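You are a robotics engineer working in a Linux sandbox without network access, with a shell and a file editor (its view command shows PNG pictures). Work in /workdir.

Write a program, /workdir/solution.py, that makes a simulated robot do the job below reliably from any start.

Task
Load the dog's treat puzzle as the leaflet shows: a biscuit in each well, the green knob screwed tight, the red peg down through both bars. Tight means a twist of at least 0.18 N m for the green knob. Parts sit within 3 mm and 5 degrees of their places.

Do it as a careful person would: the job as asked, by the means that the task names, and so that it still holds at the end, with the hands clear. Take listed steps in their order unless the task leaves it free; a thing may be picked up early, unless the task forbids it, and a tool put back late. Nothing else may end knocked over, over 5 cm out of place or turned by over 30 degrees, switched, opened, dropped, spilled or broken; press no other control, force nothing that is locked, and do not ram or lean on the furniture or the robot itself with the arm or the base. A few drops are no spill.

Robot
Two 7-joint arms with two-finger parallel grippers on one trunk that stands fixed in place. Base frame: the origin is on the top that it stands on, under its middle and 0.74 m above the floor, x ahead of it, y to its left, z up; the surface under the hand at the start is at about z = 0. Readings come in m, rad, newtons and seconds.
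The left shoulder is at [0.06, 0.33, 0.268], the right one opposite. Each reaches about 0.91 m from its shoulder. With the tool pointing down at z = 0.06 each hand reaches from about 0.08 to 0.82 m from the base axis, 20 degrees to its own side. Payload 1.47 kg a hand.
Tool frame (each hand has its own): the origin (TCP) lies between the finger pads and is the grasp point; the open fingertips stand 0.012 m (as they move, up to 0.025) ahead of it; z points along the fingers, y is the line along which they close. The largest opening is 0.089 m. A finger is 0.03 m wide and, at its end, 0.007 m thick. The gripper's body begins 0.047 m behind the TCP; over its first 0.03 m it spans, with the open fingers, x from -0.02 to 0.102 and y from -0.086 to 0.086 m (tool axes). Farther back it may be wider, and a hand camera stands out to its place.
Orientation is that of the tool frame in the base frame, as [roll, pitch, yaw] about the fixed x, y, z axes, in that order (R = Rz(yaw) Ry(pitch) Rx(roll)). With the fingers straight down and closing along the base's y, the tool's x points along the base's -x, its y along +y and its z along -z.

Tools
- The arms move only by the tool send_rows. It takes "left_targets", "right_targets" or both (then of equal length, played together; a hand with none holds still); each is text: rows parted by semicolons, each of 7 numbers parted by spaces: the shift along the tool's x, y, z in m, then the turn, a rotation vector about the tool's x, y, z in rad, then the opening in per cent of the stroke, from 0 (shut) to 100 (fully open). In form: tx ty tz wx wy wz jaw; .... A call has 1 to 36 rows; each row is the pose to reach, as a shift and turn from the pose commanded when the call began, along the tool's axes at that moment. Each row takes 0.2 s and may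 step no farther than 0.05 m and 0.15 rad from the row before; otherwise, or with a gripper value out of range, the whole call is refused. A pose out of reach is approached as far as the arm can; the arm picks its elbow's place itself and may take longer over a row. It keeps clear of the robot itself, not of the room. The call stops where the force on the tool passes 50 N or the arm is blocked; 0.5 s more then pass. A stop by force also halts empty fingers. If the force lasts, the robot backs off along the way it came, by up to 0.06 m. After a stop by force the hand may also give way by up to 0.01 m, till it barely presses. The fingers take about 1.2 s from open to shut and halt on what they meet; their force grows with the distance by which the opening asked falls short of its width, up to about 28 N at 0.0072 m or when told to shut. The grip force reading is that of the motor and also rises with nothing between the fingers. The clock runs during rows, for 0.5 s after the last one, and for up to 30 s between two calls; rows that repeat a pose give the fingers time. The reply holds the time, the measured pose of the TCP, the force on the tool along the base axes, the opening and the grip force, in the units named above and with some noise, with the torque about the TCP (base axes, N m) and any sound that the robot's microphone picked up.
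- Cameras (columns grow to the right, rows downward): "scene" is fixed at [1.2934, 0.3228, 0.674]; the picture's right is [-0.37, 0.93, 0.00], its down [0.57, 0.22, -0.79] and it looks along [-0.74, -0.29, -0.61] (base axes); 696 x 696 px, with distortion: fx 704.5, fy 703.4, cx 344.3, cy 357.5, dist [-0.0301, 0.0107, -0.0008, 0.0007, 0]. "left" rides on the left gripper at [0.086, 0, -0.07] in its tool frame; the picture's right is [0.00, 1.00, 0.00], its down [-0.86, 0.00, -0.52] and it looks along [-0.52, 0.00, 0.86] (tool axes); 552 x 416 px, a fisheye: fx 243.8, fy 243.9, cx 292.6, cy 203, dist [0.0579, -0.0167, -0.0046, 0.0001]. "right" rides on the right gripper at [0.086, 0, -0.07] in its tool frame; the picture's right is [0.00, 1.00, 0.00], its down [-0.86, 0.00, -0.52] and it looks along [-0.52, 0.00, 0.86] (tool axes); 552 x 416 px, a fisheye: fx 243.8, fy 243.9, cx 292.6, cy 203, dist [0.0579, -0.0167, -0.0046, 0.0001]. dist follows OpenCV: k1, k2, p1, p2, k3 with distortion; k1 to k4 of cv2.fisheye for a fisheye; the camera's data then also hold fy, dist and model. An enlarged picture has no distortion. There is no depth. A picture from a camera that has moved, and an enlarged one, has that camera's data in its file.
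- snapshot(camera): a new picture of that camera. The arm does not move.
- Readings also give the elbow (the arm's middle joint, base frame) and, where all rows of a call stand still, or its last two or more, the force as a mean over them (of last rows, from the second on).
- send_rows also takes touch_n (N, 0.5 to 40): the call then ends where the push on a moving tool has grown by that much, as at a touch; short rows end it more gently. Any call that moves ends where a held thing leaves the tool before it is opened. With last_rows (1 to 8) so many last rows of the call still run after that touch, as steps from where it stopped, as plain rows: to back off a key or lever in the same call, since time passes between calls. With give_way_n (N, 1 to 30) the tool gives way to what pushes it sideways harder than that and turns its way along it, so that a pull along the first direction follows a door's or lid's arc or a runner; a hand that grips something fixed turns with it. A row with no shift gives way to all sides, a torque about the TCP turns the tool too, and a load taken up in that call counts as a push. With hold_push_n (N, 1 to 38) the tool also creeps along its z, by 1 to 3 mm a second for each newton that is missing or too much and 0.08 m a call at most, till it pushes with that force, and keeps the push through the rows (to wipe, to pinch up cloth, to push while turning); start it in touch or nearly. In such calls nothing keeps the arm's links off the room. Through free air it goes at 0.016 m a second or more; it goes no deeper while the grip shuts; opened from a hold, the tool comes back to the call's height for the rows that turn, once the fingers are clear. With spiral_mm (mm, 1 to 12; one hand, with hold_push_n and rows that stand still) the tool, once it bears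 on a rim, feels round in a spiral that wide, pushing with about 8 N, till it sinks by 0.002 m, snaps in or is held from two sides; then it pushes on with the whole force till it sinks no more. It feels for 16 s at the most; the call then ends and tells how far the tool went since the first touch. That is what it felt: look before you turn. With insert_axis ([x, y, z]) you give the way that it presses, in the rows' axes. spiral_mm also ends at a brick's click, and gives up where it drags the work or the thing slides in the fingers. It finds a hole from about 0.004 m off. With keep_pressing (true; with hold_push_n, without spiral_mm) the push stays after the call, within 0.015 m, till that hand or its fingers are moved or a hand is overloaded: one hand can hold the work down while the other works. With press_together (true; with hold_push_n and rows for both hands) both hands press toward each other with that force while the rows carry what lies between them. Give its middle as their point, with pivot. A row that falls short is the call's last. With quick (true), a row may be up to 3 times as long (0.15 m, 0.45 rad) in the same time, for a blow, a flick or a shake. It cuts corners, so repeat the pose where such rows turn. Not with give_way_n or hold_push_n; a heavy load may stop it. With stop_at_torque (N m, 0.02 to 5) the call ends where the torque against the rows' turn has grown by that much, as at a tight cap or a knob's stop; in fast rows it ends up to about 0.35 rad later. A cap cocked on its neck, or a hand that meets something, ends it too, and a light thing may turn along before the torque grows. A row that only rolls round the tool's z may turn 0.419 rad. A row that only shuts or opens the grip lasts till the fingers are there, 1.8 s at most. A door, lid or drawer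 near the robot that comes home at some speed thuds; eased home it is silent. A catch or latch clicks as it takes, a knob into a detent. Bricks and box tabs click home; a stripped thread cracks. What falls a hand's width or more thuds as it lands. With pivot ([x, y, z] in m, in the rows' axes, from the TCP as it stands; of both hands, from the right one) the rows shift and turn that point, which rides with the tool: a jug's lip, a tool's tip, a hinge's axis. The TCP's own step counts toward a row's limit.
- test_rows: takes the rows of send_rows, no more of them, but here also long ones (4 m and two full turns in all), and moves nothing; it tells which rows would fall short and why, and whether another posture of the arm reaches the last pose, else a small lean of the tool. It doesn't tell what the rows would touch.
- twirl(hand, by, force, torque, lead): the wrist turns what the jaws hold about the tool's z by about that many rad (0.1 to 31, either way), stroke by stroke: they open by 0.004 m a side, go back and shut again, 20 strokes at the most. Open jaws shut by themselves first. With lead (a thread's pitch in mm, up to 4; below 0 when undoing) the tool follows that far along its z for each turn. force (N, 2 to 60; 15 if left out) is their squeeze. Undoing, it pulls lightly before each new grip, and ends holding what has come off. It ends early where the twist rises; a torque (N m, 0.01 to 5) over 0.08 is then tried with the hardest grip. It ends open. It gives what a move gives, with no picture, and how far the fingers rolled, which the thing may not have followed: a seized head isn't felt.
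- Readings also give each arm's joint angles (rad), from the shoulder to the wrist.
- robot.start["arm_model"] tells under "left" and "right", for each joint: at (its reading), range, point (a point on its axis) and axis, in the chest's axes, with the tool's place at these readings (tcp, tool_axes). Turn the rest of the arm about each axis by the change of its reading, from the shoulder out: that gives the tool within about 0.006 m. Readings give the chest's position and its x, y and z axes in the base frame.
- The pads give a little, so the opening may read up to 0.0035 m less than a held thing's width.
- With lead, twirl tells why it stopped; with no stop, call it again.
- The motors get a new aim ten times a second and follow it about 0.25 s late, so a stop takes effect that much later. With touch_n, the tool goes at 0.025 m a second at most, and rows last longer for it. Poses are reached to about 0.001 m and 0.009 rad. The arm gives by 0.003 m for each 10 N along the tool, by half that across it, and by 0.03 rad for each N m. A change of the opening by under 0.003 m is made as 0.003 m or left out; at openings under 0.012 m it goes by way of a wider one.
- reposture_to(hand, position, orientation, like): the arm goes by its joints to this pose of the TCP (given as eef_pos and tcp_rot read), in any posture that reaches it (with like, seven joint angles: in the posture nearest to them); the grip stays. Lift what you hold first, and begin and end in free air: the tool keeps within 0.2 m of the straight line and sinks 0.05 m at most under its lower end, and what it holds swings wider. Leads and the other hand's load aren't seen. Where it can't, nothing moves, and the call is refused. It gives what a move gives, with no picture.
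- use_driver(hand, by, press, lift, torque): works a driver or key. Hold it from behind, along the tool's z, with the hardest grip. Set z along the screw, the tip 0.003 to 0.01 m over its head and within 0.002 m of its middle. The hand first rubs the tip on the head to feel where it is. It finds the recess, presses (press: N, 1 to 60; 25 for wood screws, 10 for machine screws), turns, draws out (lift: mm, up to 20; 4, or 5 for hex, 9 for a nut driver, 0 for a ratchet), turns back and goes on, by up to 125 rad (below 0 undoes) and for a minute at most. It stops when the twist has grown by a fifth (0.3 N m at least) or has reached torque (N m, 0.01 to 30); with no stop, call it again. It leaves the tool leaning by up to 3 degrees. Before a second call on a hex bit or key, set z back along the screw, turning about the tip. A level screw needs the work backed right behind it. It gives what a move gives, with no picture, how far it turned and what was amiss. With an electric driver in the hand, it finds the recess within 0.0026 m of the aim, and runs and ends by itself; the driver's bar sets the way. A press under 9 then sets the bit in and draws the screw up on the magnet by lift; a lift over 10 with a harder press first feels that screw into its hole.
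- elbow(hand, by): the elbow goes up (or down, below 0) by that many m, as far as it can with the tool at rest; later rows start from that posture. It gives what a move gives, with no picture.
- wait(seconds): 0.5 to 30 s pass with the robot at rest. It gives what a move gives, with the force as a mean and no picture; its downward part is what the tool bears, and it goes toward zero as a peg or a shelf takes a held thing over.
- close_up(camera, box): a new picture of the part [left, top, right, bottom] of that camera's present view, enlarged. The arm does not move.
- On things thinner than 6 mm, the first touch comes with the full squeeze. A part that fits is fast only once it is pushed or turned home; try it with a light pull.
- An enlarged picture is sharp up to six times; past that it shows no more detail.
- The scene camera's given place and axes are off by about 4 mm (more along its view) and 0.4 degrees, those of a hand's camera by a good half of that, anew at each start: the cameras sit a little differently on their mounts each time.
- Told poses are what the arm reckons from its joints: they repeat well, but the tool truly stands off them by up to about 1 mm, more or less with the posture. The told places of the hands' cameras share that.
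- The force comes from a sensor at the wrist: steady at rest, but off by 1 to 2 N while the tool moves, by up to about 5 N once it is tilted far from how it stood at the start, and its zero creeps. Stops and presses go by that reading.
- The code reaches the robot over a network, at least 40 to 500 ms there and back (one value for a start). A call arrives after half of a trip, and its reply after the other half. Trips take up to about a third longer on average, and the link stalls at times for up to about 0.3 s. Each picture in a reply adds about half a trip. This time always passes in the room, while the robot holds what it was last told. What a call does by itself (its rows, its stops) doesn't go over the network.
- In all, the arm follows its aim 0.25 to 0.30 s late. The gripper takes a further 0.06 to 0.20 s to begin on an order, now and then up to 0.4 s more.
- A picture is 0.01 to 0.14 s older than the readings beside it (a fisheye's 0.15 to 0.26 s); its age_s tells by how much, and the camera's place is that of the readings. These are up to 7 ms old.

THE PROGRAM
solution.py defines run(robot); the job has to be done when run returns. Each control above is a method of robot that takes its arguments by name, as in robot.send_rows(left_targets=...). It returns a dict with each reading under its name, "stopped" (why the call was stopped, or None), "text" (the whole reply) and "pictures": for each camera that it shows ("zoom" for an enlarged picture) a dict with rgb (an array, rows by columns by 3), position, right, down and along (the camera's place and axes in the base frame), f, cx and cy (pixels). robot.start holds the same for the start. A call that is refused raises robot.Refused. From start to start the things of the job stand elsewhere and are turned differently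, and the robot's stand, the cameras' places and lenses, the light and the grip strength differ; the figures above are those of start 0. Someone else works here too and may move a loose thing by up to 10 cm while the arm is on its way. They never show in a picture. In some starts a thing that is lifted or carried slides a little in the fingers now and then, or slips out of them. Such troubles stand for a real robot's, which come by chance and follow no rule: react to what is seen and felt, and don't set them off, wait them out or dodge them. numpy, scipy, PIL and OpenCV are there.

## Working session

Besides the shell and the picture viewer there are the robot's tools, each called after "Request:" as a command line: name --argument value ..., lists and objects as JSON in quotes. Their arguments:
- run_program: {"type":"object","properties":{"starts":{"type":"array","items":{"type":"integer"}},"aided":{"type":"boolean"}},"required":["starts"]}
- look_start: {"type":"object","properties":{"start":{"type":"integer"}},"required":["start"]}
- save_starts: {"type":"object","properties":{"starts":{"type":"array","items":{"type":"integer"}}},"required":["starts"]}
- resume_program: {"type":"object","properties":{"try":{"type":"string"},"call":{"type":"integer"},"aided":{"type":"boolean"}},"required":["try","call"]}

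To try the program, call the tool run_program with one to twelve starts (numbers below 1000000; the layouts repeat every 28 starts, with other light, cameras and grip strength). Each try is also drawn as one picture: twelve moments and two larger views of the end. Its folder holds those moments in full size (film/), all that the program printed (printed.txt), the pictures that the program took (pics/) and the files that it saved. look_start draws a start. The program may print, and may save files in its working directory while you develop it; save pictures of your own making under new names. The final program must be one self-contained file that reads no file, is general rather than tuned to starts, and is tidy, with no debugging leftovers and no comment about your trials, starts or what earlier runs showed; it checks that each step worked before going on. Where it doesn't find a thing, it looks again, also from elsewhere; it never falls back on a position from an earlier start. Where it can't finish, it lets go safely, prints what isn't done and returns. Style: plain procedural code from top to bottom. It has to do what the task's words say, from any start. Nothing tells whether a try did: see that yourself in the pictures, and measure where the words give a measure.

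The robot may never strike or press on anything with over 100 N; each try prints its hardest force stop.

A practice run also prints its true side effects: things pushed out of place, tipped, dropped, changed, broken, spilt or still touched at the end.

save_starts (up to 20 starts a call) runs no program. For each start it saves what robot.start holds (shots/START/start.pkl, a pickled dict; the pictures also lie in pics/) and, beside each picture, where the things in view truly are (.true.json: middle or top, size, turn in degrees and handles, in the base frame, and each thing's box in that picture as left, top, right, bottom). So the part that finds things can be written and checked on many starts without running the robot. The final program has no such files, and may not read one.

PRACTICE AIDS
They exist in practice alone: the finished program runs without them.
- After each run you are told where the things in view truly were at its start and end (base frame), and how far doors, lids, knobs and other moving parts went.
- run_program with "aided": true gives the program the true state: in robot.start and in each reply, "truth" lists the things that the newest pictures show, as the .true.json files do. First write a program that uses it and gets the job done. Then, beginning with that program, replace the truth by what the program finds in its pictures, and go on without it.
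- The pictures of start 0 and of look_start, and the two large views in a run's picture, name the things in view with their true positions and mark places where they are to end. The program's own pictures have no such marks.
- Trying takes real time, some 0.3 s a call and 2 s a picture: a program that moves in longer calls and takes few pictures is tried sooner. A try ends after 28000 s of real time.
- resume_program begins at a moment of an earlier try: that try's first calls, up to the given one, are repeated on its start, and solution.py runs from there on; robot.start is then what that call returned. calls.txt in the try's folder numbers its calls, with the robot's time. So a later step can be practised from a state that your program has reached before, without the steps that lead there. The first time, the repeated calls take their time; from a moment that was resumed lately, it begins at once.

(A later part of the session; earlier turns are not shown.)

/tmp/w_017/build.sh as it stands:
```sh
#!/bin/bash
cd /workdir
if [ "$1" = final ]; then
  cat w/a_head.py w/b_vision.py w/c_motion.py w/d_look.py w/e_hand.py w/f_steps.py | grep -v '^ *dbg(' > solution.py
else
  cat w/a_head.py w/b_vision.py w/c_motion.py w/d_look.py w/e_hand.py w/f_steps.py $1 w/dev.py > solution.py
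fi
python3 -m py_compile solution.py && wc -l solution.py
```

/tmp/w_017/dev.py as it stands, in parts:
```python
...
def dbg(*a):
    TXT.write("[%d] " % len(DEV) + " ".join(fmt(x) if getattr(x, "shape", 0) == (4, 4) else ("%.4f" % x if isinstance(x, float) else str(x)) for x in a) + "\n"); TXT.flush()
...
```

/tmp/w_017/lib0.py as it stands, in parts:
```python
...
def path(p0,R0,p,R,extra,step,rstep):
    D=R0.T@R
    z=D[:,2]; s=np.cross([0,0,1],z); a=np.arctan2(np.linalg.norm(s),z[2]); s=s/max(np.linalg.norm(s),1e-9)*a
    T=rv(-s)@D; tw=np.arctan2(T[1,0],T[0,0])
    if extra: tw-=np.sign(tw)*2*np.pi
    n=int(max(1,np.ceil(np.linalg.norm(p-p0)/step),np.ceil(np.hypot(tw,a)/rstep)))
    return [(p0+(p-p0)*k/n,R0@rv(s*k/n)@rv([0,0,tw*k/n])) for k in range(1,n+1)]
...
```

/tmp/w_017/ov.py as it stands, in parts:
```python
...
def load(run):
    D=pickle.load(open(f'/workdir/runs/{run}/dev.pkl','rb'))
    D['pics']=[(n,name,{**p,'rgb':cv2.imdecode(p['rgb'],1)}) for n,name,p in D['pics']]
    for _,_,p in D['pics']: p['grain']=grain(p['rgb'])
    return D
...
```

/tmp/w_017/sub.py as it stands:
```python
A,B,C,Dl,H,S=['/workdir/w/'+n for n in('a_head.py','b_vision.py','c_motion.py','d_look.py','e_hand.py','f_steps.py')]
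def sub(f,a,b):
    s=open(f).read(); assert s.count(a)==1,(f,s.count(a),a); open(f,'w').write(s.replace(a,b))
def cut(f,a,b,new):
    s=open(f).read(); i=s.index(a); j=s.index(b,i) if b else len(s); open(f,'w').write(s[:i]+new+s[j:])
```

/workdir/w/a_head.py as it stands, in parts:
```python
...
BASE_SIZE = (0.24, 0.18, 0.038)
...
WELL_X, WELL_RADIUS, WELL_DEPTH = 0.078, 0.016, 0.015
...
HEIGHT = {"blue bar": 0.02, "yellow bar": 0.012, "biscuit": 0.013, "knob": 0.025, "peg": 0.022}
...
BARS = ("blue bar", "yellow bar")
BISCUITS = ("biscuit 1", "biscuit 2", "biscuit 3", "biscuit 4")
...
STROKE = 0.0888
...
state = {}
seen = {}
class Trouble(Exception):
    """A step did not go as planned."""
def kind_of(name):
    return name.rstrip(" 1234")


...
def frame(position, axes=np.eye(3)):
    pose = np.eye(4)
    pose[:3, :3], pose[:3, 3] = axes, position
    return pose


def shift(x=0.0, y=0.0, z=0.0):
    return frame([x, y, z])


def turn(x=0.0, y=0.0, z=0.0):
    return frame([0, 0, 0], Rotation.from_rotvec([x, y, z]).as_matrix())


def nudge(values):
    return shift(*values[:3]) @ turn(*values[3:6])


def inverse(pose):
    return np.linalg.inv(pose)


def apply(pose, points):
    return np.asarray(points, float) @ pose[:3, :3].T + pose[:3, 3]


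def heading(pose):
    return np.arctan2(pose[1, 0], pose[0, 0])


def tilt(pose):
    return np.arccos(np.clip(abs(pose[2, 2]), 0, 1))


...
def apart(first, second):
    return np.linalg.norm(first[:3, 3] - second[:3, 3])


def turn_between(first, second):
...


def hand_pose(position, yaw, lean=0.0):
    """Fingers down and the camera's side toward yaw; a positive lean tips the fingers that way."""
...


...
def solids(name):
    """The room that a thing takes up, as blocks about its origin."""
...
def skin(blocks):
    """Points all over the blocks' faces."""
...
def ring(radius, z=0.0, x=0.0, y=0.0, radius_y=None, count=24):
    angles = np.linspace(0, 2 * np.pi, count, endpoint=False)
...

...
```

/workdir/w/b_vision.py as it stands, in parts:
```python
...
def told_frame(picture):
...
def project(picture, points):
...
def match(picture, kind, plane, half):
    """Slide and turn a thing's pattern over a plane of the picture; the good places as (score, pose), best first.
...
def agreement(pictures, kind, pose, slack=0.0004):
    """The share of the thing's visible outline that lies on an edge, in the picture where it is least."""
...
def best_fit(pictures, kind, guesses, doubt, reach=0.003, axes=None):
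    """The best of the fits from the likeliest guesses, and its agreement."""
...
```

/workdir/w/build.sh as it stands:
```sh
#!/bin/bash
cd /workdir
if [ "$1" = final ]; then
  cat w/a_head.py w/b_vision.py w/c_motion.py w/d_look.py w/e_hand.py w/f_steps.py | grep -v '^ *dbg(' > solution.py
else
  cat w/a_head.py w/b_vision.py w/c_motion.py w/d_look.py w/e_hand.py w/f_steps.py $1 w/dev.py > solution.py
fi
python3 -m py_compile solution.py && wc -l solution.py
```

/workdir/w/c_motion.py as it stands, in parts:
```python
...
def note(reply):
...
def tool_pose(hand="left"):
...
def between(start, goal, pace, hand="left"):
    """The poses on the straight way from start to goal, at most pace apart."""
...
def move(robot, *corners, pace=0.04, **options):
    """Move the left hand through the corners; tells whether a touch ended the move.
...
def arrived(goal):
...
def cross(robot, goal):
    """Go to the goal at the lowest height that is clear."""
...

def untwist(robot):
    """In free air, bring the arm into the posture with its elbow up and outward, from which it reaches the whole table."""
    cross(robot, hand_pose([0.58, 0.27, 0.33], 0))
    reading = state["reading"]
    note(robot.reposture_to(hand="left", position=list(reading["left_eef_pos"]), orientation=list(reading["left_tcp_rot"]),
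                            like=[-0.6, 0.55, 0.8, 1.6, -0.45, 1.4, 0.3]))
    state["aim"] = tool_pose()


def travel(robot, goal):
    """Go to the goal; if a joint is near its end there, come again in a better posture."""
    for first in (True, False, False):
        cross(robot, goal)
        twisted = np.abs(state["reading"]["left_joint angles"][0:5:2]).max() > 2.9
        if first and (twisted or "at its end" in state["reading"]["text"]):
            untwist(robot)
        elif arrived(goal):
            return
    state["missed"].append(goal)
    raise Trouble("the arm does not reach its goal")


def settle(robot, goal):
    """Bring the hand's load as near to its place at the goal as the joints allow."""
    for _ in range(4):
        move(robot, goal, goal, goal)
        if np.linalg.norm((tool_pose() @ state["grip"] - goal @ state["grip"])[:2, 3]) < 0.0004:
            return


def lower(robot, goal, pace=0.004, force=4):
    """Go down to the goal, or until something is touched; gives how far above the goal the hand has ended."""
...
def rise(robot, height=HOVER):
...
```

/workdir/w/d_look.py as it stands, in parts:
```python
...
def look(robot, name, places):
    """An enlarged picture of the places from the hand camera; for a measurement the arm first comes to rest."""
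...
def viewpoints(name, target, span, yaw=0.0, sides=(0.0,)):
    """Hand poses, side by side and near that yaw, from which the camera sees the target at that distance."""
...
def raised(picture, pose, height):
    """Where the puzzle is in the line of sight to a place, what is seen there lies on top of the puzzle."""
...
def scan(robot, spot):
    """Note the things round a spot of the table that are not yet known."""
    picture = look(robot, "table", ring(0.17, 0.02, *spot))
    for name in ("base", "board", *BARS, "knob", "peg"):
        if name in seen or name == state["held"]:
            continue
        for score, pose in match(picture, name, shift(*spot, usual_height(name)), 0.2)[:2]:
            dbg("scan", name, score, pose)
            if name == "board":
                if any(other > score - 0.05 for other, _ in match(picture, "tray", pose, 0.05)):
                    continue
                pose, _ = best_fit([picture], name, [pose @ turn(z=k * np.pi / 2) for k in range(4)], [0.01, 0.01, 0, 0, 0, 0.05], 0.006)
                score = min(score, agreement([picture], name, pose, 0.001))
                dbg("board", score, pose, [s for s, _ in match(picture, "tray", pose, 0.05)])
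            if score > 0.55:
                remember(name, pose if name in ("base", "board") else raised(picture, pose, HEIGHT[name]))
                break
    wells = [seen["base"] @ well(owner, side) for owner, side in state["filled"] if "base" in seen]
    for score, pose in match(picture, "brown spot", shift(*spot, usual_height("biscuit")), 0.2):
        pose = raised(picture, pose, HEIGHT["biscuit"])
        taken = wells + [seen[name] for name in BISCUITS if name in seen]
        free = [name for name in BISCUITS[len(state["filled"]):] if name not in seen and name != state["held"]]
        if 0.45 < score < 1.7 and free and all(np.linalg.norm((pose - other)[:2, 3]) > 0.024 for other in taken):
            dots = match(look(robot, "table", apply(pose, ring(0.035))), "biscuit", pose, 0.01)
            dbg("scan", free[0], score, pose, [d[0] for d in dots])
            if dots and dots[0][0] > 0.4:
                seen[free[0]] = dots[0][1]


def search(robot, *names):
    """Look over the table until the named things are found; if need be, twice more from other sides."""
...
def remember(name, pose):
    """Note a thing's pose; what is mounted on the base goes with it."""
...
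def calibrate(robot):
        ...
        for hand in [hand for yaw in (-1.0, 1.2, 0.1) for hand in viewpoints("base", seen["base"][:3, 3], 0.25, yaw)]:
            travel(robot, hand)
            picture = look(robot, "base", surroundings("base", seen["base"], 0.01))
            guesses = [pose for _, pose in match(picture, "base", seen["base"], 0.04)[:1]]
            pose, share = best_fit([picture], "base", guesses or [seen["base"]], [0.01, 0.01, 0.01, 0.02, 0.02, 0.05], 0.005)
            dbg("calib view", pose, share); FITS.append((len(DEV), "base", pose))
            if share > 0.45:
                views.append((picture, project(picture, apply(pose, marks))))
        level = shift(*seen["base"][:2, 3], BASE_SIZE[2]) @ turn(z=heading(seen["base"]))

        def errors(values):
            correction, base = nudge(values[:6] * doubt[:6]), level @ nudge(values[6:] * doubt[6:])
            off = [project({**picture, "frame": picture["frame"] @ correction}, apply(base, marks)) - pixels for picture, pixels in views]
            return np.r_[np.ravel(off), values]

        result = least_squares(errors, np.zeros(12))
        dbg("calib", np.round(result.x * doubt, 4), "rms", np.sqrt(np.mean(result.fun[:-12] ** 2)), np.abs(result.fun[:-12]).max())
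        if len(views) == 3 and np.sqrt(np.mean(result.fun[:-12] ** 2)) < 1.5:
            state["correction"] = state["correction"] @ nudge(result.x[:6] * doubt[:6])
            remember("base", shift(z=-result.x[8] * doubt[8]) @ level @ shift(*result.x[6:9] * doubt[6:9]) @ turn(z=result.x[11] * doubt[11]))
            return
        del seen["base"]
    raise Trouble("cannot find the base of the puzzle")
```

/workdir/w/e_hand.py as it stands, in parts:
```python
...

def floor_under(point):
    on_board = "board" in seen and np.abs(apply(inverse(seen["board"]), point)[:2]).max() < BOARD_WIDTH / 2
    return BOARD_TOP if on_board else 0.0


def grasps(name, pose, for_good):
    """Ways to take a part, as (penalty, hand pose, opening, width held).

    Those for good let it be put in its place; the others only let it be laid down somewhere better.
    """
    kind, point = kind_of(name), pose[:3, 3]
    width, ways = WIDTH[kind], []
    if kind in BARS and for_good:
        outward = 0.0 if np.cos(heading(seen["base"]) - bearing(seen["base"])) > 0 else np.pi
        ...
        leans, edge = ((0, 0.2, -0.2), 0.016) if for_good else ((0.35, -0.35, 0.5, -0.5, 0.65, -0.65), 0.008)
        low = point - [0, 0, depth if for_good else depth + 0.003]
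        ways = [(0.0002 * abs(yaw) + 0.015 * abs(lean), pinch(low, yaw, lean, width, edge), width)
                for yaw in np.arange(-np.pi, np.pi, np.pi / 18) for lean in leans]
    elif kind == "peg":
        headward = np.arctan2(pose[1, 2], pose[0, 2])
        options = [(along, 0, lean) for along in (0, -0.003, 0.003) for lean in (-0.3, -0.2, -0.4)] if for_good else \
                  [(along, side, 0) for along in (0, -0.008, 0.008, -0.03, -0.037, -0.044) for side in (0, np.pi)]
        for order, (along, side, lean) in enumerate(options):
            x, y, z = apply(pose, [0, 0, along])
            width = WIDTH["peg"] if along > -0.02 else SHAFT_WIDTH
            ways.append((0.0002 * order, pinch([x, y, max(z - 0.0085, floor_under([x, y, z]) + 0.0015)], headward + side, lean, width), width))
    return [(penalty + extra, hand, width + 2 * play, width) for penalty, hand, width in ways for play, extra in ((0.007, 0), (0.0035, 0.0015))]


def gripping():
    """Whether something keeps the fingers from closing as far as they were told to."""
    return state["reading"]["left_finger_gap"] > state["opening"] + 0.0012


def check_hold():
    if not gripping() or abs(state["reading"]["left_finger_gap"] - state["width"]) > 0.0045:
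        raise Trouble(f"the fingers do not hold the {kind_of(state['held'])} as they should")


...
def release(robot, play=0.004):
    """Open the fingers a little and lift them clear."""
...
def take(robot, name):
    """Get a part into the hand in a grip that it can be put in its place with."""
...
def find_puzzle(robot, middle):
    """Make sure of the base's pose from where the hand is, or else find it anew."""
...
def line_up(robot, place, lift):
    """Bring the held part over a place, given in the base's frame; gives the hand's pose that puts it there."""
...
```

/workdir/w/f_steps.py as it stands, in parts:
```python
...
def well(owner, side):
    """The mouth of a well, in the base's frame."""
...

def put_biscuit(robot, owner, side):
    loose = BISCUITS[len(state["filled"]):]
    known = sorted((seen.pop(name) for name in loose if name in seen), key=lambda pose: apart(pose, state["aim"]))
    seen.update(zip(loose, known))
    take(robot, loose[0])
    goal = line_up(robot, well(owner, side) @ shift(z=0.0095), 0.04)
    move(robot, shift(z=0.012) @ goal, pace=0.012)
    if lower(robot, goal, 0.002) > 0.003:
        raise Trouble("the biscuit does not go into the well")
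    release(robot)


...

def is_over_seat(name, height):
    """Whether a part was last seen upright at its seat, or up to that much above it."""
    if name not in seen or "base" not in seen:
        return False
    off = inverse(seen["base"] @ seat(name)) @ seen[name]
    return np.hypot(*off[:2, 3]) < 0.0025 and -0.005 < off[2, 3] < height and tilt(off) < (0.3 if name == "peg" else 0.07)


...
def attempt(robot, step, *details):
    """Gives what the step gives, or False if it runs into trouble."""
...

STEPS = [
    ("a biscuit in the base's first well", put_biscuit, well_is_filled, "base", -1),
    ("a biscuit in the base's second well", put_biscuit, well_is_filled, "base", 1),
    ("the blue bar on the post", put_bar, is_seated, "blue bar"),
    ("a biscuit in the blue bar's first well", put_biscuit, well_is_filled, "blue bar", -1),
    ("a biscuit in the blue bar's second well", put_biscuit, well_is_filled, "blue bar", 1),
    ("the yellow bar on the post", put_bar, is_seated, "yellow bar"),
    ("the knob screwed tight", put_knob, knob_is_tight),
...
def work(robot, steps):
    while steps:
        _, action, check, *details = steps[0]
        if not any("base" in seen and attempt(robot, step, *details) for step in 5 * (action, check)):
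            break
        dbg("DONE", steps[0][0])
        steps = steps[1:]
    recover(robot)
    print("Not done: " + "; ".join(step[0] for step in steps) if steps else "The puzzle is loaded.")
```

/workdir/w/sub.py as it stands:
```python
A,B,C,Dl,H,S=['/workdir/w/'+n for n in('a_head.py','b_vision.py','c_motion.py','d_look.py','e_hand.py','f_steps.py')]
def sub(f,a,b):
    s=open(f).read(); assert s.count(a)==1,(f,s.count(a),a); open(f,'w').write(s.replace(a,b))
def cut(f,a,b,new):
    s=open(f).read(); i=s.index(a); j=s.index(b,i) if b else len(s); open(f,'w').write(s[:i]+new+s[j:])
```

```bash
cd /workdir; cat > /tmp/g.py <<'E'
import pickle,glob,numpy as np,collections
T=collections.defaultdict(list); J=[]
for d in sorted(glob.glob('/workdir/runs/019*')):
    D=pickle.load(open(d+'/dev.pkl','rb')); C=D['calls']
    for i,c in enumerate(C):
        r=c[2]
        if 'left_eef_pos' not in r: continue
        st=pickle.loads(D['snap'][i])[0]
        if st['opening']>0.001 and c[0]!='twirl': T[(st['held'] or '-').rstrip(' 1234')].append((r['left_finger_gap']-st['opening'],r['left_gripper_force']))
        if not st['held'] and i>6: J.append((d[-2:],*r['left_joint angles']))
for k,v in T.items():
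    v=np.array(v); print(k,len(v),np.percentile(v[:,0]*1000,[0,2,10,50,90,98,100]).round(1),np.percentile(v[:,1],[0,2,10,50,90,98,100]).round(1))
for s in sorted({j[0] for j in J}):
    A=np.array([j[1:] for j in J if j[0]==s]); print(s,A.min(0).round(1),A.max(0).round(1))
import pickle
S=pickle.load(open('/workdir/shots/1/start.pkl','rb')); print([j['range'] for j in S['arm_model']['left']['joints']] if 'joints' in S['arm_model']['left'] else S['arm_model']['left'])
E
python3 /tmp/g.py; sed -n '/^\[6[6-9]\]/p;/^\[7[01]\]/p' runs/019_start0/log.txt | cut -c1-220
```

```text
- 1278 [-1.7 -0.5 -0.5  0.   1.2 11.9 13.5] [ 0.   0.   0.   0.1  0.2 27.8 28.6]
biscuit 199 [-0.5 -0.4  0.3  2.4  2.5  2.8  2.8] [0.  0.  0.1 5.4 7.2 7.8 8.2]
blue bar 212 [-0.5 -0.5 11.9 12.1 12.1 12.1 12.1] [ 0.   0.  27.3 27.9 28.2 28.5 28.8]
yellow bar 141 [-0.4 -0.4 11.9 12.  12.1 13.5 13.5] [ 0.   0.  27.1 27.9 28.3 28.5 28.8]
knob 52 [11.5 11.5 11.5 12.  12.1 12.1 12.1] [27.  27.2 27.6 27.9 28.3 28.5 28.5]
peg 53 [-0.2 -0.1  0.1 11.6 11.7 11.7 11.7] [ 0.   0.   0.1 27.6 28.2 28.6 28.7]
17 [-2.3 -1.5  0.4  0.7 -1.9 -0.1 -3. ] [0.7 1.3 2.5 2.8 1.1 1.7 2. ]
25 [-0.6  0.3  0.6  1.7 -0.5  1.1 -0.3] [-0.1  0.5  1.1  1.7 -0.2  1.3  1.8]
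31 [-1.9 -0.7 -0.4  0.8 -1.2 -0.4 -2.9] [0.8 1.3 2.7 2.9 2.2 1.6 1.9]
42 [-0.7 -0.8 -0.6  0.7 -2.  -0.5 -2.8] [1.  1.3 1.1 2.9 2.2 1.5 2.9]
49 [-2.5 -1.5  0.4  0.7 -2.4 -0.2 -3. ] [0.8 1.3 2.7 2.7 1.1 1.8 2.1]
t0 [-0.8 -1.  -1.1  0.7 -2.5 -1.7 -1. ] [1.  1.2 1.6 2.9 0.8 1.6 3.1]
t5 [-1.2 -0.6 -0.   0.7 -2.4 -0.8 -3. ] [0.8 1.4 2.4 2.8 2.2 1.6 2.1]
t8 [-1.2 -0.4 -0.4  0.7 -2.8  0.  -2.9] [1.  1.5 2.3 2.9 2.3 1.6 2.2]
{'at': [1.01753, -0.39619, -0.35797, 2.11813, -0.13456, 1.40063, -2.43404], 'range': [[-3.05433, 3.05433], [-2.02458, 2.05949], [-3.05433, 3.05433], [-0.05236, 3.15905], [-3.05433, 3.05433], [-1.65806, 3.10669], [-3.05433, 3.05433]], 'point': [[0.06, 0.33, 0.0], [0.06, 0.33, 0.0], [0.0006, 0.4262, 0.2703], [0.0401, 0.3973, 0.2893], [0.3131, 0.1771, 0.3062], [0.3131, 0.1771, 0.3062], [0.3705, 0.1275, 0.2091]], 'axis': [[0.0, 0.0, -1.0], [0.8508, 0.5254, 0.0], [0.2027, -0.3283, -0.9226], [0.627, 0.7672, -0.1352], [-0.7478, 0.6414, 0.1715], [0.6506, 0.7594, -0.0031], [0.0036, 0.001, 1.0]], 'slides': [False, False, False, False, False, False, False], 'tcp': [0.37, 0.1274, 0.0593], 'tool_axes': [[-1.0, 0.0009, 0.0036], [0.0009, 1.0, -0.001], [-0.0036, -0.001, -1.0]]}
[66] look biscuit 1 f 1262.7000
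[66] still biscuit 1 0.2765,0.0623,0.0192 y-29.9 t0.9 0.9014 moved 0.0002
[67]    send_rows {} n1 108.6000 [0.2764, 0.0631, 0.0707] [-3.14, 0.002, -0.016] F [0.1, -0.2, 0.2] gap 0.0396 0.0000 J7 0.7770  0.9s
[68]    send_rows {'touch_n': 4} n9 111.1000 [0.2766, 0.0619, 0.0366] [-3.141, 0.002, -0.016] F [0.1, -0.4, -0.2] gap 0.0396 0.1000 J7 0.8780  2.1s
[69]    send_rows {} n1 112.5000 [0.2767, 0.0618, 0.0365] [-3.141, 0.002, -0.016] F [0.2, -0.4, 0.0] gap 0.0245 5.8000 J7 0.8800  1.3s
[70]    send_rows {} n5 114.2000 [0.2765, 0.0619, 0.0962] [-3.141, 0.0, -0.014] F [0.0, -0.1, -0.1] gap 0.0245 5.4000 J7 0.7420  2.5s
[71]    send_rows {} n12 117.8000 [0.6597, 0.0027, 0.1058] [3.142, 0.012, 0.089] F [0.1, -0.3, -0.4] gap 0.0232 3.8000 J7 0.7030  4.5s
[71] TROUBLE the fingers do not hold the biscuit as they should
```

```bash
cd /workdir; cat > /tmp/g.py <<'E'
import pickle,glob,numpy as np,collections,re
for d in sorted(glob.glob('/workdir/runs/019*')):
    D=pickle.load(open(d+'/dev.pkl','rb')); C=D['calls']
    print(d[-8:])
    for l in open(d+'/log.txt'):
        m=re.match(r'\[(\d+)\] (take|fetch) (\w+)',l)
        if m and int(m[1])<330:
            n=int(m[1]); r=[c[2] for c in C[:n] if 'left_eef_pos' in c[2]][-1]; j=np.array(r['left_joint angles'])
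            if abs(j[0])>1.3 or abs(j[2])>1.8 or abs(j[4])>1.2 or j[5]<0.5 or j[1]<-0.3: print('  ',n,m[2],m[3],np.round(r['left_eef_pos'],2),j.round(1))
E
python3 /tmp/g.py
```

```text
9_start0
   38 take biscuit [0.2  0.04 0.12] [ 0.2 -0.5  0.9  2.7  0.5  0.8  0.7]
   63 take biscuit [0.24 0.1  0.12] [ 0.5 -0.5  0.5  2.8  0.3  0.8  0.7]
   108 take biscuit [0.16 0.11 0.12] [ 0.4 -0.6  0.6  2.8  0.6  1.1  0.6]
   157 take blue [0.54 0.16 0.22] [ 0.8  0.9 -1.1  1.1 -2.4 -1.5  3. ]
   188 take blue [0.54 0.16 0.22] [ 0.8  0.9 -1.   1.1 -2.4 -1.5  3.1]
   219 take blue [0.54 0.16 0.22] [ 0.7  0.9 -1.   1.1 -2.4 -1.5  3.1]
   250 take blue [0.54 0.16 0.22] [ 0.8  0.9 -1.1  1.1 -2.4 -1.5  3. ]
_start17
   69 take biscuit [0.34 0.11 0.12] [-0.3 -0.4  1.   2.6  0.4  0.8  0.3]
   151 take biscuit [0.21 0.04 0.12] [-0.1 -0.7  1.2  2.6  0.8  1.   0.5]
   178 take biscuit [0.12 0.06 0.13] [ 0.2 -0.7  0.9  2.7  0.8  1.2  0.6]
   205 fetch yellow [ 0.72 -0.12  0.19] [-2.1 -1.2  2.1  0.8  0.7  1.   0.5]
   225 take yellow [0.54 0.28 0.21] [-1.7 -0.4  1.7  2.   0.5  1.2 -0.2]
   274 take knob [ 0.27 -0.08  0.13] [-0.7 -0.6  1.7  2.2  0.7  1.   0.6]
   319 take peg [ 0.21 -0.08  0.13] [-0.5 -0.9  1.5  2.2  1.   1.2  0.5]
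_start25
_start31
   71 take biscuit [0.33 0.11 0.12] [-0.2 -0.3  0.8  2.6  0.4  0.8  0.4]
   232 fetch biscuit [0.17 0.23 0.12] [-0.2 -0.7  0.6  2.9  0.5  1.5  0. ]
_start42
   45 fetch biscuit [0.19 0.25 0.12] [ 0.  -0.6  0.3  2.8  0.3  1.4  0.1]
_start49
   238 take biscuit [0.11 0.05 0.12] [ 0.3 -0.7  0.9  2.7  0.8  1.2  0.6]
   265 fetch yellow [ 0.74 -0.08  0.19] [-2.1 -1.2  2.1  0.8  0.7  0.9  0.4]
   296 fetch yellow [0.66 0.03 0.23] [-1.9 -0.7  2.1  1.4  0.6  1.   0.2]
   316 take yellow [0.54 0.16 0.21] [-1.7 -0.4  1.9  1.9  0.4  1.2  0. ]
9_start5
   38 take biscuit [0.22 0.09 0.12] [ 0.3 -0.6  0.8  2.8  0.5  0.9  0.6]
   144 take biscuit [ 0.14 -0.03  0.12] [-0.9  0.3  2.2  2.6 -0.3  0.8  1.6]
   171 take biscuit [ 0.11 -0.04  0.12] [-0.7  0.2  2.1  2.5  0.   0.8  1.3]
9_start8
   150 take biscuit [0.14 0.08 0.12] [-1.1  0.8  2.3  2.9 -0.7  1.   1.8]
   177 take biscuit [0.13 0.05 0.12] [-0.9  0.8  1.9  2.7 -0.3  1.   1.4]
   204 fetch yellow [ 0.7  -0.12  0.16] [ 0.3  1.   0.7  1.2 -1.5  0.9  1.5]
```

```bash
cd /workdir/w; cat > /tmp/e.py <<'E'
import sys; sys.path.insert(0,'/workdir/w')
from sub import *
# hold test
cut(H,'def gripping():','def check_hold','''def gripping():
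    """Whether the fingers press on something between them."""
    return state["reading"]["left_gripper_force"] > 1 and state["reading"]["left_finger_gap"] > 0.003


''')
# posture
cut(C,'def untwist(robot):','def settle','''def untwist(robot):
    """In free air, bring the arm into the posture with its elbow up and outward, from which it reaches the whole table."""
    home = hand_pose([0.58, 0.27, 0.33], 0)
    cross(robot, home)
    note(robot.reposture_to(hand="left", position=home[:3, 3].tolist(), orientation=[np.pi, 0, 0],
                            like=[-0.6, 0.55, 0.8, 1.6, -0.45, 1.4, 0.3]))
    state["aim"] = tool_pose()


def travel(robot, goal):
    """Go to the goal; if a joint is near its end there or the empty hand's wrist is bent backward, come again in a better posture."""
    for first in (True, False, False):
        cross(robot, goal)
        joints = state["reading"]["left_joint angles"]
        twisted = np.abs(joints[0:5:2]).max() > 2.9 or "at its end" in state["reading"]["text"]
        if first and (twisted or (joints[5] < 0 and tilt(goal) < 0.2 and not state["held"])):
            untwist(robot)
        elif arrived(goal):
            return
    state["missed"].append(goal)
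    raise Trouble("the arm does not reach its goal")


''')
# scan verification
cut(Dl,'            if name == "board":\n','    wells = [seen','''            if name == "board" and any(other > score - 0.05 for other, _ in match(picture, "tray", pose, 0.05)):
                continue
            if name in ("base", "board"):
                turns = [pose @ turn(z=quarter * np.pi / 2) for quarter in range(4 if name == "board" else 1)]
                pose, _ = best_fit([picture], name, turns, [0.01, 0.01, 0, 0, 0, 0.05], 0.006)
                score = min(score, agreement([picture], name, pose, 0.001))
                dbg("scan fit", name, score, pose)
            if score > (0.4 if name in BARS else 0.55):
                remember(name, pose if name in ("base", "board") else raised(picture, pose, HEIGHT[name]))
                break
''')
sub(Dl,'''        level = shift(*seen["base"][:2, 3], BASE_SIZE[2]) @ turn(z=heading(seen["base"]))
''','''        last = seen.pop("base")
        level = shift(*last[:2, 3], BASE_SIZE[2]) @ turn(z=heading(last))
''')
cut(Dl,'        result = least_squares(errors, np.zeros(12))','    raise Trouble("cannot find the base of','''        result = least_squares(errors, np.zeros(12))
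        dbg("calib", np.round(result.x * doubt, 4), "rms", np.sqrt(np.mean(result.fun ** 2)), len(views))
        if len(views) == 3 and np.sqrt(np.mean(result.fun ** 2)) < 1.5:
            values = result.x * doubt
            state["correction"] = state["correction"] @ nudge(values)
            remember("base", level @ shift(*values[6:8]) @ turn(z=values[11]))
            return
''')
# floor
cut(H,'def floor_under','def grasps','')
sub(H,'''        for order, (along, side, lean) in enumerate(options):''','''        floor = apply(pose, skin(solids(name)))[:, 2].min()
        for order, (along, side, lean) in enumerate(options):''')
sub(H,'floor_under([x, y, z]) + 0.0015','floor + 0.0015')
# wells
cut(S,'def put_biscuit','def is_over_seat','''def empty_wells(owner):
    return [side for side in (-1, 1) if (owner, side) not in state["filled"]]


def put_biscuit(robot, owner):
    """Put a loose biscuit into an empty well: one that lies on the puzzle, or else the nearest."""
    loose = BISCUITS[len(state["filled"]):]
    search(robot, *loose)
    known = sorted((seen.pop(name) for name in loose if name in seen), key=lambda pose: (pose[2, 3] < 0.04, apart(pose, state["aim"])))
    seen.update(zip(loose, known))
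    take(robot, loose[0])
    goal = line_up(robot, well(owner, empty_wells(owner)[0]) @ shift(z=0.0095), 0.04)
    move(robot, shift(z=0.012) @ goal, pace=0.012)
    if lower(robot, goal, 0.002) > 0.003:
        raise Trouble("the biscuit does not go into the well")
    release(robot)


def wells_are_filled(robot, owner):
    """Look into the wells that were empty, and note those in which a biscuit lies flat."""
    for side in empty_wells(owner):
        name = BISCUITS[len(state["filled"])]
        for hand in viewpoints(owner, (seen["base"] @ well(owner, side))[:3, 3], 0.18):
            travel(robot, hand)
        find_puzzle(robot, 0.4 * side * WELL_X)
        top = seen["base"] @ well(owner, side) @ shift(z=HEIGHT["biscuit"] - WELL_DEPTH)
        picture = look(robot, name, apply(top, ring(0.03)))
        found = match(picture, "biscuit", top, 0.01)
        dbg("well", [(score, apart(pose, top)) for score, pose in found])
        if found and found[0][0] > 0.45 and apart(found[0][1], top) < 0.0045:
            seen.pop(name, None)
            state["filled"].append((owner, side))
    return not empty_wells(owner)


''')
cut(S,'STEPS = [','    ("the yellow bar','''STEPS = [
    ("a biscuit in each well of the base", put_biscuit, wells_are_filled, "base"),
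    ("the blue bar on the post", put_bar, is_seated, "blue bar"),
    ("a biscuit in each well of the blue bar", put_biscuit, wells_are_filled, "blue bar"),
''')
cut(S,'        if not any("base" in seen and','        dbg("DONE"','''        for _ in range(8):
            attempt(robot, action, *details)
            if attempt(robot, check, *details):
                break
        else:
            break
''')
E
python3 /tmp/e.py
cat > x5.py <<'E'
def run(robot):
    import random
    note(robot.start)
    lens = robot.start["pictures"]["left"]
    seen.clear()
    state.update(aim=tool_pose(), opening=STROKE, held=None, grip=np.eye(4), filled=[], mounted=[], missed=[], tight=False,
                 peg_tried=False, lens=lens, mount=inverse(tool_pose()) @ told_frame(lens), correction=np.eye(4))
    attempt(robot, survey)
    rnd = random.Random(int(lens["f"] * 1000))
    def drop(robot, name):
        take(robot, name)
        if name == "biscuit 1":
            keep = state["aim"]
            travel(robot, hand_pose([0.6, 0.22, 0.25], 0.2, 1.3))
            p = robot.snapshot(camera="scene")["pictures"]["scene"]; p["frame"] = told_frame(p)
            u = project(p, tool_pose()[:3, 3]).astype(int)
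            robot.close_up(camera="scene", box=[int(u[0]) - 58, int(u[1]) - 58, int(u[0]) + 58, int(u[1]) + 58])
            travel(robot, keep)
        high = {"biscuit": 0.105, "knob": 0.135, "peg": 0.145}[kind_of(name)]
        side = rnd.choice((-1, 1)) * WELL_X if name in BISCUITS else 0
        goal = frame([*apply(seen["base"], [side, 0, 0])[:2], high], state["aim"][:3, :3])
        rise(robot, high - state["aim"][2, 3])
        poses = between(state["aim"], goal, 0.04) + [goal] * 3
        k = rnd.randrange(len(poses) - 1)
        rows = [[*apply(inverse(state["aim"]), pose[:3, 3]), *turn_between(state["aim"], pose), 100 * (state["opening"] if i < k else state["width"] + 0.008) / STROKE] for i, pose in enumerate(poses)]
        note(robot.send_rows(left_targets=";".join(" ".join(f"{v:.5f}" for v in row) for row in rows)))
        state.update(aim=tool_pose(), held=None, opening=state["width"] + 0.008)
        rise(robot, 0.1)
        r = robot.snapshot(camera="left")
        key = kind_of(name)
        dbg("DROP", name, k, len(poses), [(t["centre"], t.get("tilt")) for t in r["truth"] if key in t["name"] and "board" not in t["name"]])
    for name in (*BISCUITS, "knob", "peg"):
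        attempt(robot, drop, name)
    travel(robot, hand_pose([0.3, 0.3, 0.3], 0))
    r = robot.snapshot(camera="scene")
    dbg("END", [(t["name"], t["centre"], t.get("tilt")) for t in r["truth"] if any(k in t["name"] for k in ("dog", "knob", "peg"))])
E
./build.sh w/x5.py
```

```text
1323 solution.py
```

Request:
run_program --starts '[25,4,6,7,9,10]' --aided true

```text
start 25: the program ran to its end; ended at 257 s after 152 calls; force stops 0; side effects: none; picture: runs/020_start25/film.png
truly, at the start (base frame, m): treat puzzle base middle [0.579, -0.005, 0.042], turned -180.0 degrees; blue bar middle [0.86, 0.061, 0.024], turned -180.0 degrees; yellow bar middle [0.854, -0.003, 0.02], turned -179.0 degrees; dog biscuit middle [0.37, 0.08, 0.013], turned 180.0 degrees; dog biscuit middle [0.244, 0.051, 0.013], turned -132.0 degrees; dog biscuit middle [0.328, -0.148, 0.007], turned -86.0 degrees; dog biscuit middle [0.37, 0.02, 0.013], turned 180.0 degrees; red peg middle [0.26, -0.056, 0.039], turned 25.0 degrees; green knob middle [0.345, -0.04, 0.019], turned 180.0 degrees; biscuit board middle [0.31, 0.02, 0.014], turned 180.0 degrees; treat puzzle leaflet middle [0.657, -0.247, 0.133], turned -175.0 degrees; coffee maker water tank middle [0.552, -0.49, 0.277], turned 90.0 degrees; coffee maker brew button middle [0.625, -0.46, 0.372], slid to -0.0 (shut 0.0, open 0.003); capsule coffee maker cord middle [0.44, -0.543, 0.189]
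truly, at the end (base frame, m): treat puzzle base middle [0.582, -0.006, 0.042], turned -180.0 degrees; blue bar middle [0.86, 0.061, 0.024], turned -180.0 degrees; yellow bar middle [0.854, -0.003, 0.02], turned -179.0 degrees; dog biscuit middle [0.538, 0.035, 0.045], turned -180.0 degrees; dog biscuit middle [0.271, 0.057, 0.013], turned -122.0 degrees; dog biscuit middle [0.386, -0.122, 0.007], turned -93.0 degrees; dog biscuit middle [0.562, -0.002, 0.045], turned 123.0 degrees; red peg middle [0.437, 0.005, 0.008], turned -178.0 degrees; green knob middle [0.364, -0.046, 0.019], turned -180.0 degrees; capsule coffee maker plug middle [0.406, -0.58, 0.275], turned 90.0 degrees; capsule coffee maker cord middle [0.44, -0.543, 0.189]; biscuit board middle [0.31, 0.02, 0.014], turned 180.0 degrees
truly, parts that move: coffee maker brew button slides from 0 (shut) to 3 (open) mm: -0 at the start, -0 to -0 on the way, -0 at the end

start 4: the program ran to its end; ended at 333 s after 184 calls; force stops 0; side effects: none; picture: runs/020_start4/film.png
truly, at the start (base frame, m): treat puzzle base middle [0.57, 0.02, 0.042], turned 180.0 degrees; blue bar middle [0.854, 0.06, 0.024], turned 178.0 degrees; yellow bar middle [0.851, -0.03, 0.02], turned 178.0 degrees; dog biscuit middle [0.179, 0.022, 0.007], turned 135.0 degrees; dog biscuit middle [0.157, 0.161, 0.007], turned -24.0 degrees; dog biscuit middle [0.279, -0.194, 0.007], turned 7.0 degrees; dog biscuit middle [0.283, 0.037, 0.013], turned 111.0 degrees; red peg middle [0.245, 0.022, 0.014], turned -23.0 degrees; green knob middle [0.325, -0.061, 0.019], turned -81.0 degrees; treat puzzle leaflet middle [0.574, -0.259, 0.133], turned -178.0 degrees; coffee maker water tank middle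 [0.552, -0.49, 0.277], turned 90.0 degrees; biscuit board middle [0.31, 0.02, 0.014], turned 180.0 degrees; capsule coffee maker cord middle [0.44, -0.543, 0.189]; capsule coffee maker middle [0.65, -0.49, 0.285], turned 90.0 degrees
truly, at the end (base frame, m): treat puzzle base middle [0.573, 0.019, 0.042], turned 180.0 degrees; blue bar middle [0.854, 0.06, 0.024], turned 178.0 degrees; yellow bar middle [0.851, -0.03, 0.02], turned 178.0 degrees; dog biscuit middle [0.438, 0.023, 0.007], turned 134.0 degrees; dog biscuit middle [0.554, 0.02, 0.045], turned -59.0 degrees; dog biscuit middle [0.318, -0.178, 0.007], turned 47.0 degrees; dog biscuit middle [0.515, 0.027, 0.045], turned 113.0 degrees; red peg middle [0.311, 0.03, 0.014], turned 107.0 degrees; green knob middle [0.383, -0.038, 0.019], turned -84.0 degrees; capsule coffee maker cord middle [0.44, -0.543, 0.189]; biscuit board middle [0.31, 0.02, 0.014], turned 180.0 degrees

start 6: the program ran to its end; ended at 289 s after 211 calls; force stops 0; side effects: tp biscuit broken; picture: runs/020_start6/film.png
truly, at the start (base frame, m): treat puzzle base middle [0.58, -0.01, 0.042], turned 177.0 degrees; blue bar middle [0.839, 0.079, 0.024], turned -3.0 degrees; yellow bar middle [0.858, -0.024, 0.02], turned -179.0 degrees; dog biscuit middle [0.229, 0.001, 0.013], turned 178.0 degrees; dog biscuit middle [0.31, 0.08, 0.013], turned 180.0 degrees; dog biscuit middle [0.287, -0.104, 0.007], turned 17.0 degrees; dog biscuit middle [0.37, 0.02, 0.013], turned 180.0 degrees; red peg middle [0.277, 0.022, 0.014], turned 51.0 degrees; green knob middle [0.312, -0.041, 0.019], turned 72.0 degrees; treat puzzle leaflet middle [0.594, -0.237, 0.133], turned 175.0 degrees; coffee maker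 water tank middle [0.552, -0.49, 0.277], turned 90.0 degrees; coffee maker brew button middle [0.625, -0.46, 0.372], slid to -0.0 (shut 0.0, open 0.003); biscuit board middle [0.31, 0.02, 0.014], turned 180.0 degrees; capsule coffee maker cord middle [0.44, -0.543, 0.189]; capsule coffee maker middle [0.65, -0.49, 0.285], turned 90.0 degrees; coffee maker power button middle [0.625, -0.52, 0.372], slid to -0.0 (shut 0.0, open 0.003)
truly, at the end (base frame, m): treat puzzle base middle [0.641, -0.012, 0.042], turned 179.0 degrees; blue bar middle [0.868, 0.081, 0.024], turned -4.0 degrees; yellow bar middle [0.882, -0.023, 0.02], turned 180.0 degrees; dog biscuit middle [10.85, 1.648, -60.733], turned 178.0 degrees; dog biscuit middle [0.357, 0.013, 0.013], turned 180.0 degrees; dog biscuit middle [0.507, 0.003, 0.007], turned 15.0 degrees; dog biscuit middle [0.616, -0.011, 0.045], turned -172.0 degrees; red peg middle [0.237, 0.057, 0.015], turned 95.0 degrees; green knob middle [0.376, -0.06, 0.023], turned 22.0 degrees; capsule coffee maker cord middle [0.44, -0.543, 0.189]; biscuit board middle [0.31, 0.02, 0.014], turned 180.0 degrees
truly, parts that move: coffee maker brew button slides from 0 (shut) to 3 (open) mm: -0 at the start, -0 to -0 on the way, -0 at the end; coffee maker power button slides from 0 (shut) to 3 (open) mm: -0 at the start, -0 to -0 on the way, -0 at the end; coffee maker lid turns from 0 (shut) to 85 (open) degrees: -0 at the start, -0 to -0 on the way, -0 at the end
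Trouble: cannot find the biscuit

start 7: the program ran to its end; ended at 350 s after 210 calls; force stops 0; side effects: none; picture: runs/020_start7/film.png
truly, at the start (base frame, m): treat puzzle base middle [0.587, 0.002, 0.042], turned -175.0 degrees; blue bar middle [0.855, 0.065, 0.024], turned 180.0 degrees; yellow bar middle [0.855, -0.025, 0.02], turned 180.0 degrees; dog biscuit middle [0.168, 0.141, 0.007], turned -123.0 degrees; dog biscuit middle [0.139, 0.091, 0.007], turned -13.0 degrees; dog biscuit middle [0.142, -0.037, 0.007], turned -10.0 degrees; dog biscuit middle [0.37, 0.02, 0.013], turned 180.0 degrees; red peg middle [0.294, -0.058, 0.014], turned -59.0 degrees; green knob middle [0.345, -0.04, 0.019], turned 180.0 degrees; treat puzzle leaflet middle [0.551, -0.249, 0.133], turned -178.0 degrees; biscuit board middle [0.31, 0.02, 0.014], turned 180.0 degrees; coffee maker water tank middle [0.552, -0.49, 0.277], turned 90.0 degrees; coffee maker brew button middle [0.625, -0.46, 0.372], slid to -0.0 (shut 0.0, open 0.003)
truly, at the end (base frame, m): 
truly, parts that move: coffee maker brew button slides from 0 (shut) to 3 (open) mm: -0 at the start, -0 to -0 on the way, -0 at the end

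start 9: the program ran to its end; ended at 319 s after 203 calls; force stops 0; side effects: none; picture: runs/020_start9/film.png
truly, at the start (base frame, m): treat puzzle base middle [0.583, -0.01, 0.042], turned -176.0 degrees; blue bar middle [0.832, 0.05, 0.024], turned -7.0 degrees; yellow bar middle [0.832, -0.054, 0.02], turned 175.0 degrees; dog biscuit middle [0.243, 0.091, 0.013], turned -79.0 degrees; dog biscuit middle [0.27, -0.096, 0.007], turned -63.0 degrees; dog biscuit middle [0.133, 0.033, 0.007], turned 57.0 degrees; dog biscuit middle [0.37, 0.02, 0.013], turned 180.0 degrees; red peg middle [0.292, -0.022, 0.014], turned -5.0 degrees; green knob middle [0.345, -0.04, 0.019], turned 180.0 degrees; biscuit board middle [0.31, 0.02, 0.014], turned 180.0 degrees; coffee maker water tank middle [0.552, -0.49, 0.277], turned 90.0 degrees; treat puzzle leaflet middle [0.648, -0.257, 0.133], turned -177.0 degrees; coffee maker brew button middle [0.625, -0.46, 0.372], slid to -0.0 (shut 0.0, open 0.003); capsule coffee maker cord middle [0.44, -0.543, 0.189]; capsule coffee maker plug middle [0.406, -0.58, 0.275], turned 90.0 degrees
truly, at the end (base frame, m): treat puzzle base middle [0.644, -0.006, 0.042], turned -178.0 degrees; blue bar middle [0.871, 0.057, 0.024], turned -3.0 degrees; yellow bar middle [0.874, -0.047, 0.02], turned 179.0 degrees; dog biscuit middle [0.685, 0.004, 0.045], turned -83.0 degrees; dog biscuit middle [0.292, -0.119, 0.007], turned 178.0 degrees; dog biscuit middle [0.387, -0.004, 0.013], turned 56.0 degrees; dog biscuit middle [0.625, 0.008, 0.045], turned 115.0 degrees; red peg middle [0.309, 0.033, 0.014], turned 99.0 degrees; green knob middle [0.386, -0.033, 0.023], turned 179.0 degrees; capsule coffee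 maker plug middle [0.406, -0.58, 0.275], turned 90.0 degrees; capsule coffee maker cord middle [0.44, -0.543, 0.189]; biscuit board middle [0.31, 0.02, 0.014], turned 180.0 degrees
truly, parts that move: coffee maker brew button slides from 0 (shut) to 3 (open) mm: -0 at the start, -0 to -0 on the way, -0 at the end

start 10: the program ran to its end; ended at 315 s after 223 calls; force stops 0; side effects: none; picture: runs/020_start10/film.png
truly, at the start (base frame, m): treat puzzle base middle [0.57, 0.02, 0.042], turned 180.0 degrees; blue bar middle [0.831, 0.075, 0.024], turned 165.0 degrees; yellow bar middle [0.856, -0.025, 0.02], turned -180.0 degrees; dog biscuit middle [0.37, 0.08, 0.013], turned 180.0 degrees; dog biscuit middle [0.603, 0.145, 0.007], turned 13.0 degrees; dog biscuit middle [0.123, 0.061, 0.007], turned -152.0 degrees; dog biscuit middle [0.37, 0.02, 0.013], turned 180.0 degrees; red peg middle [0.26, -0.035, 0.039], turned 180.0 degrees; green knob middle [0.345, -0.04, 0.019], turned 180.0 degrees; biscuit board middle [0.31, 0.02, 0.014], turned 180.0 degrees; treat puzzle leaflet middle [0.548, -0.273, 0.133], turned 170.0 degrees; coffee maker water tank middle [0.552, -0.49, 0.277], turned 90.0 degrees; coffee maker brew button middle [0.625, -0.46, 0.372], slid to -0.0 (shut 0.0, open 0.003)
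truly, at the end (base frame, m): 
truly, parts that move: coffee maker brew button slides from 0 (shut) to 3 (open) mm: -0 at the start, -0 to -0 on the way, -0 at the end
```

```bash
cd /workdir; grep -h "DROP\|TROUBLE\|END" runs/020_start*/log.txt | sed "s/'dog biscuit', //g" | cut -c1-260; python3 - <<'E'
import pickle
for s in (6,9):
    D=pickle.load(open(f'/workdir/runs/020_start{s}/dev.pkl','rb')); prev=None
    for i,c in enumerate(D['calls']):
        r=c[2]
        for t in r.get('truth') or []:
            if 'puzzle base' in t['name'] and t['centre']!=prev: prev=t['centre']; print(s,i+1,c[0],prev,r.get('left_eef_pos'))
        if r.get('heard'): print(s,i+1,'heard',r['heard'],r.get('left_eef_pos'))
E
ls runs/020_start25/pics | grep -i "zoom\|scene" | head -30
```

```text
[136] DROP biscuit 1 6 11 [([0.593, 0.029, 0.045], 0), ([0.603, 0.145, 0.007], 0), ([0.123, 0.061, 0.007], 0), ([0.37, 0.02, 0.013], 0)]
[153] DROP biscuit 2 5 7 [([0.593, 0.029, 0.045], 0), ([0.649, 0.019, 0.045], 0), ([0.123, 0.061, 0.007], 0), ([0.37, 0.02, 0.013], 0)]
[170] DROP biscuit 3 3 7 []
[187] DROP biscuit 4 1 17 []
[204] DROP knob 1 9 []
[221] DROP peg 8 11 []
[223] END []
[55] DROP biscuit 1 6 11 [([0.37, 0.08, 0.013], 0), ([0.244, 0.051, 0.013], 0), ([0.328, -0.148, 0.007], 0), ([0.56, -0.001, 0.045], 0)]
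[72] DROP biscuit 2 4 11 [([0.538, 0.034, 0.045], 0), ([0.244, 0.051, 0.013], 0), ([0.328, -0.148, 0.007], 0), ([0.562, -0.002, 0.045], 0)]
[89] DROP biscuit 3 0 10 [([0.538, 0.034, 0.045], 0), ([0.271, 0.057, 0.013], 0), ([0.328, -0.148, 0.007], 0), ([0.562, -0.002, 0.045], 0)]
[106] DROP biscuit 4 1 12 [([0.538, 0.035, 0.045], 0), ([0.271, 0.057, 0.013], 0), ([0.386, -0.122, 0.007], 0), ([0.562, -0.002, 0.045], 0)]
[133] DROP knob 0 9 [([0.364, -0.046, 0.019], 0)]
[150] DROP peg 2 12 [([0.437, 0.005, 0.008], 83)]
[152] END [([0.538, 0.035, 0.045], 0), ([0.271, 0.057, 0.013], 0), ([0.386, -0.122, 0.007], 0), ([0.562, -0.002, 0.045], 0), ('red peg', [0.437, 0.005, 0.008], 83), ('green knob', [0.364, -0.046, 0.019], 0)]
[57] DROP biscuit 1 6 13 [([0.179, 0.022, 0.007], 0), ([0.157, 0.161, 0.007], 0), ([0.279, -0.194, 0.007], 0), ([0.513, 0.028, 0.045], 0)]
[94] DROP biscuit 2 10 12 [([0.179, 0.022, 0.007], 0), ([0.554, 0.02, 0.045], 0), ([0.279, -0.194, 0.007], 0), ([0.515, 0.027, 0.045], 0)]
[111] DROP biscuit 3 6 11 [([0.438, 0.023, 0.007], 0), ([0.554, 0.02, 0.045], 0), ([0.279, -0.194, 0.007], 0), ([0.515, 0.027, 0.045], 0)]
[128] DROP biscuit 4 0 14 [([0.438, 0.023, 0.007], 0), ([0.554, 0.02, 0.045], 0), ([0.318, -0.178, 0.007], 0), ([0.515, 0.027, 0.045], 0)]
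[145] DROP knob 1 10 [([0.383, -0.038, 0.019], 0)]
[182] DROP peg 0 9 [([0.311, 0.03, 0.014], 83)]
[184] END [([0.438, 0.023, 0.007], 0), ([0.554, 0.02, 0.045], 0), ([0.318, -0.178, 0.007], 0), ([0.515, 0.027, 0.045], 0), ('red peg', [0.311, 0.03, 0.014], 83), ('green knob', [0.383, -0.038, 0.019], 0)]
[56] DROP biscuit 1 6 11 [([0.229, 0.001, 0.013], 0), ([0.31, 0.08, 0.013], 0), ([0.287, -0.104, 0.007], 0), ([0.562, -0.009, 0.045], 0)]
[73] DROP biscuit 2 10 14 [([10.85, 1.648, -60.733], 0), ([0.31, 0.08, 0.013], 0), ([0.287, -0.104, 0.007], 0), ([0.616, -0.011, 0.045], 0)]
[137] TROUBLE cannot find the biscuit
[155] DROP biscuit 4 6 9 [([10.85, 1.648, -60.733], 0), ([0.357, 0.013, 0.013], 0), ([0.507, 0.003, 0.007], 0), ([0.616, -0.011, 0.045], 0)]
[172] DROP knob 0 10 [([0.376, -0.06, 0.023], 79)]
[209] DROP peg 0 11 [([0.237, 0.057, 0.015], 86)]
[211] END [([10.85, 1.648, -60.733], 0), ([0.357, 0.013, 0.013], 0), ([0.507, 0.003, 0.007], 0), ([0.616, -0.011, 0.045], 0), ('red peg', [0.237, 0.057, 0.015], 86), ('green knob', [0.376, -0.06, 0.023], 79)]
[53] DROP biscuit 1 6 11 [([0.168, 0.141, 0.007], 0), ([0.139, 0.091, 0.007], 0), ([0.142, -0.037, 0.007], 0), ([0.577, 0.014, 0.05], 97)]
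[70] DROP biscuit 2 8 17 []
[87] DROP biscuit 3 11 13 []
[124] DROP biscuit 4 0 12 []
[141] DROP knob 1 10 []
[208] DROP peg 8 11 []
[210] END []
[96] DROP biscuit 1 6 11 [([0.243, 0.091, 0.013], 0), ([0.27, -0.096, 0.007], 0), ([0.133, 0.033, 0.007], 0), ([0.573, 0.005, 0.045], 0)]
[113] DROP biscuit 2 10 14 [([0.635, 0.001, 0.045], 0), ([0.27, -0.096, 0.007], 0), ([0.133, 0.033, 0.007], 0), ([0.573, 0.004, 0.045], 0)]
[130] DROP biscuit 3 6 13 [([0.635, 0.001, 0.045], 0), ([0.27, -0.096, 0.007], 0), ([0.388, -0.006, 0.013], 0), ([0.573, 0.004, 0.045], 0)]
[147] DROP biscuit 4 0 14 [([0.685, 0.004, 0.045], 0), ([0.292, -0.119, 0.007], 0), ([0.388, -0.006, 0.013], 0), ([0.625, 0.008, 0.045], 0)]
[164] DROP knob 1 10 [([0.386, -0.033, 0.023], 50)]
[201] DROP peg 0 9 [([0.309, 0.033, 0.014], 83)]
[203] END [([0.685, 0.004, 0.045], 0), ([0.292, -0.119, 0.007], 0), ([0.387, -0.004, 0.013], 0), ([0.625, 0.008, 0.045], 0), ('red peg', [0.309, 0.033, 0.014], 83), ('green knob', [0.386, -0.033, 0.023], 50)]
6 1 send_rows [0.58, -0.01, 0.042] [0.3688, 0.1312, 0.3409]
6 54 send_rows [0.581, -0.01, 0.042] [0.6566, -0.0146, 0.1051]
6 71 send_rows [0.64, -0.012, 0.042] [0.6544, -0.014, 0.1023]
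6 71 heard crash [0.6544, -0.014, 0.1023]
6 72 send_rows [0.641, -0.012, 0.042] [0.6565, -0.0139, 0.2052]
6 170 heard thud [0.5786, -0.0099, 0.1349]
6 207 heard thud [0.5793, -0.0092, 0.1451]
9 1 send_rows [0.583, -0.01, 0.042] [0.3775, 0.1042, 0.3375]
9 94 send_rows [0.588, -0.011, 0.042] [0.6618, -0.0061, 0.1043]
9 111 send_rows [0.589, -0.011, 0.042] [0.6623, -0.0049, 0.1036]
9 145 send_rows [0.643, -0.006, 0.042] [0.6579, -0.0049, 0.1026]
9 146 send_rows [0.644, -0.006, 0.042] [0.6603, -0.0043, 0.1484]
9 162 heard thud [0.5841, -0.0106, 0.1351]
9 199 heard thud [0.5836, -0.0113, 0.1446]
000_scene.json
000_scene.png
013_zoom.json
013_zoom.png
014_zoom.json
014_zoom.png
015_zoom.json
015_zoom.png
018_zoom.json
018_zoom.png
022_zoom.json
022_zoom.png
026_zoom.json
026_zoom.png
030_zoom.json
030_zoom.png
032_zoom.json
032_zoom.png
035_zoom.json
035_zoom.png
037_zoom.json
037_zoom.png
040_zoom.json
040_zoom.png
042_zoom.json
042_zoom.png
044_zoom.json
044_zoom.png
045_zoom.json
045_zoom.png
```

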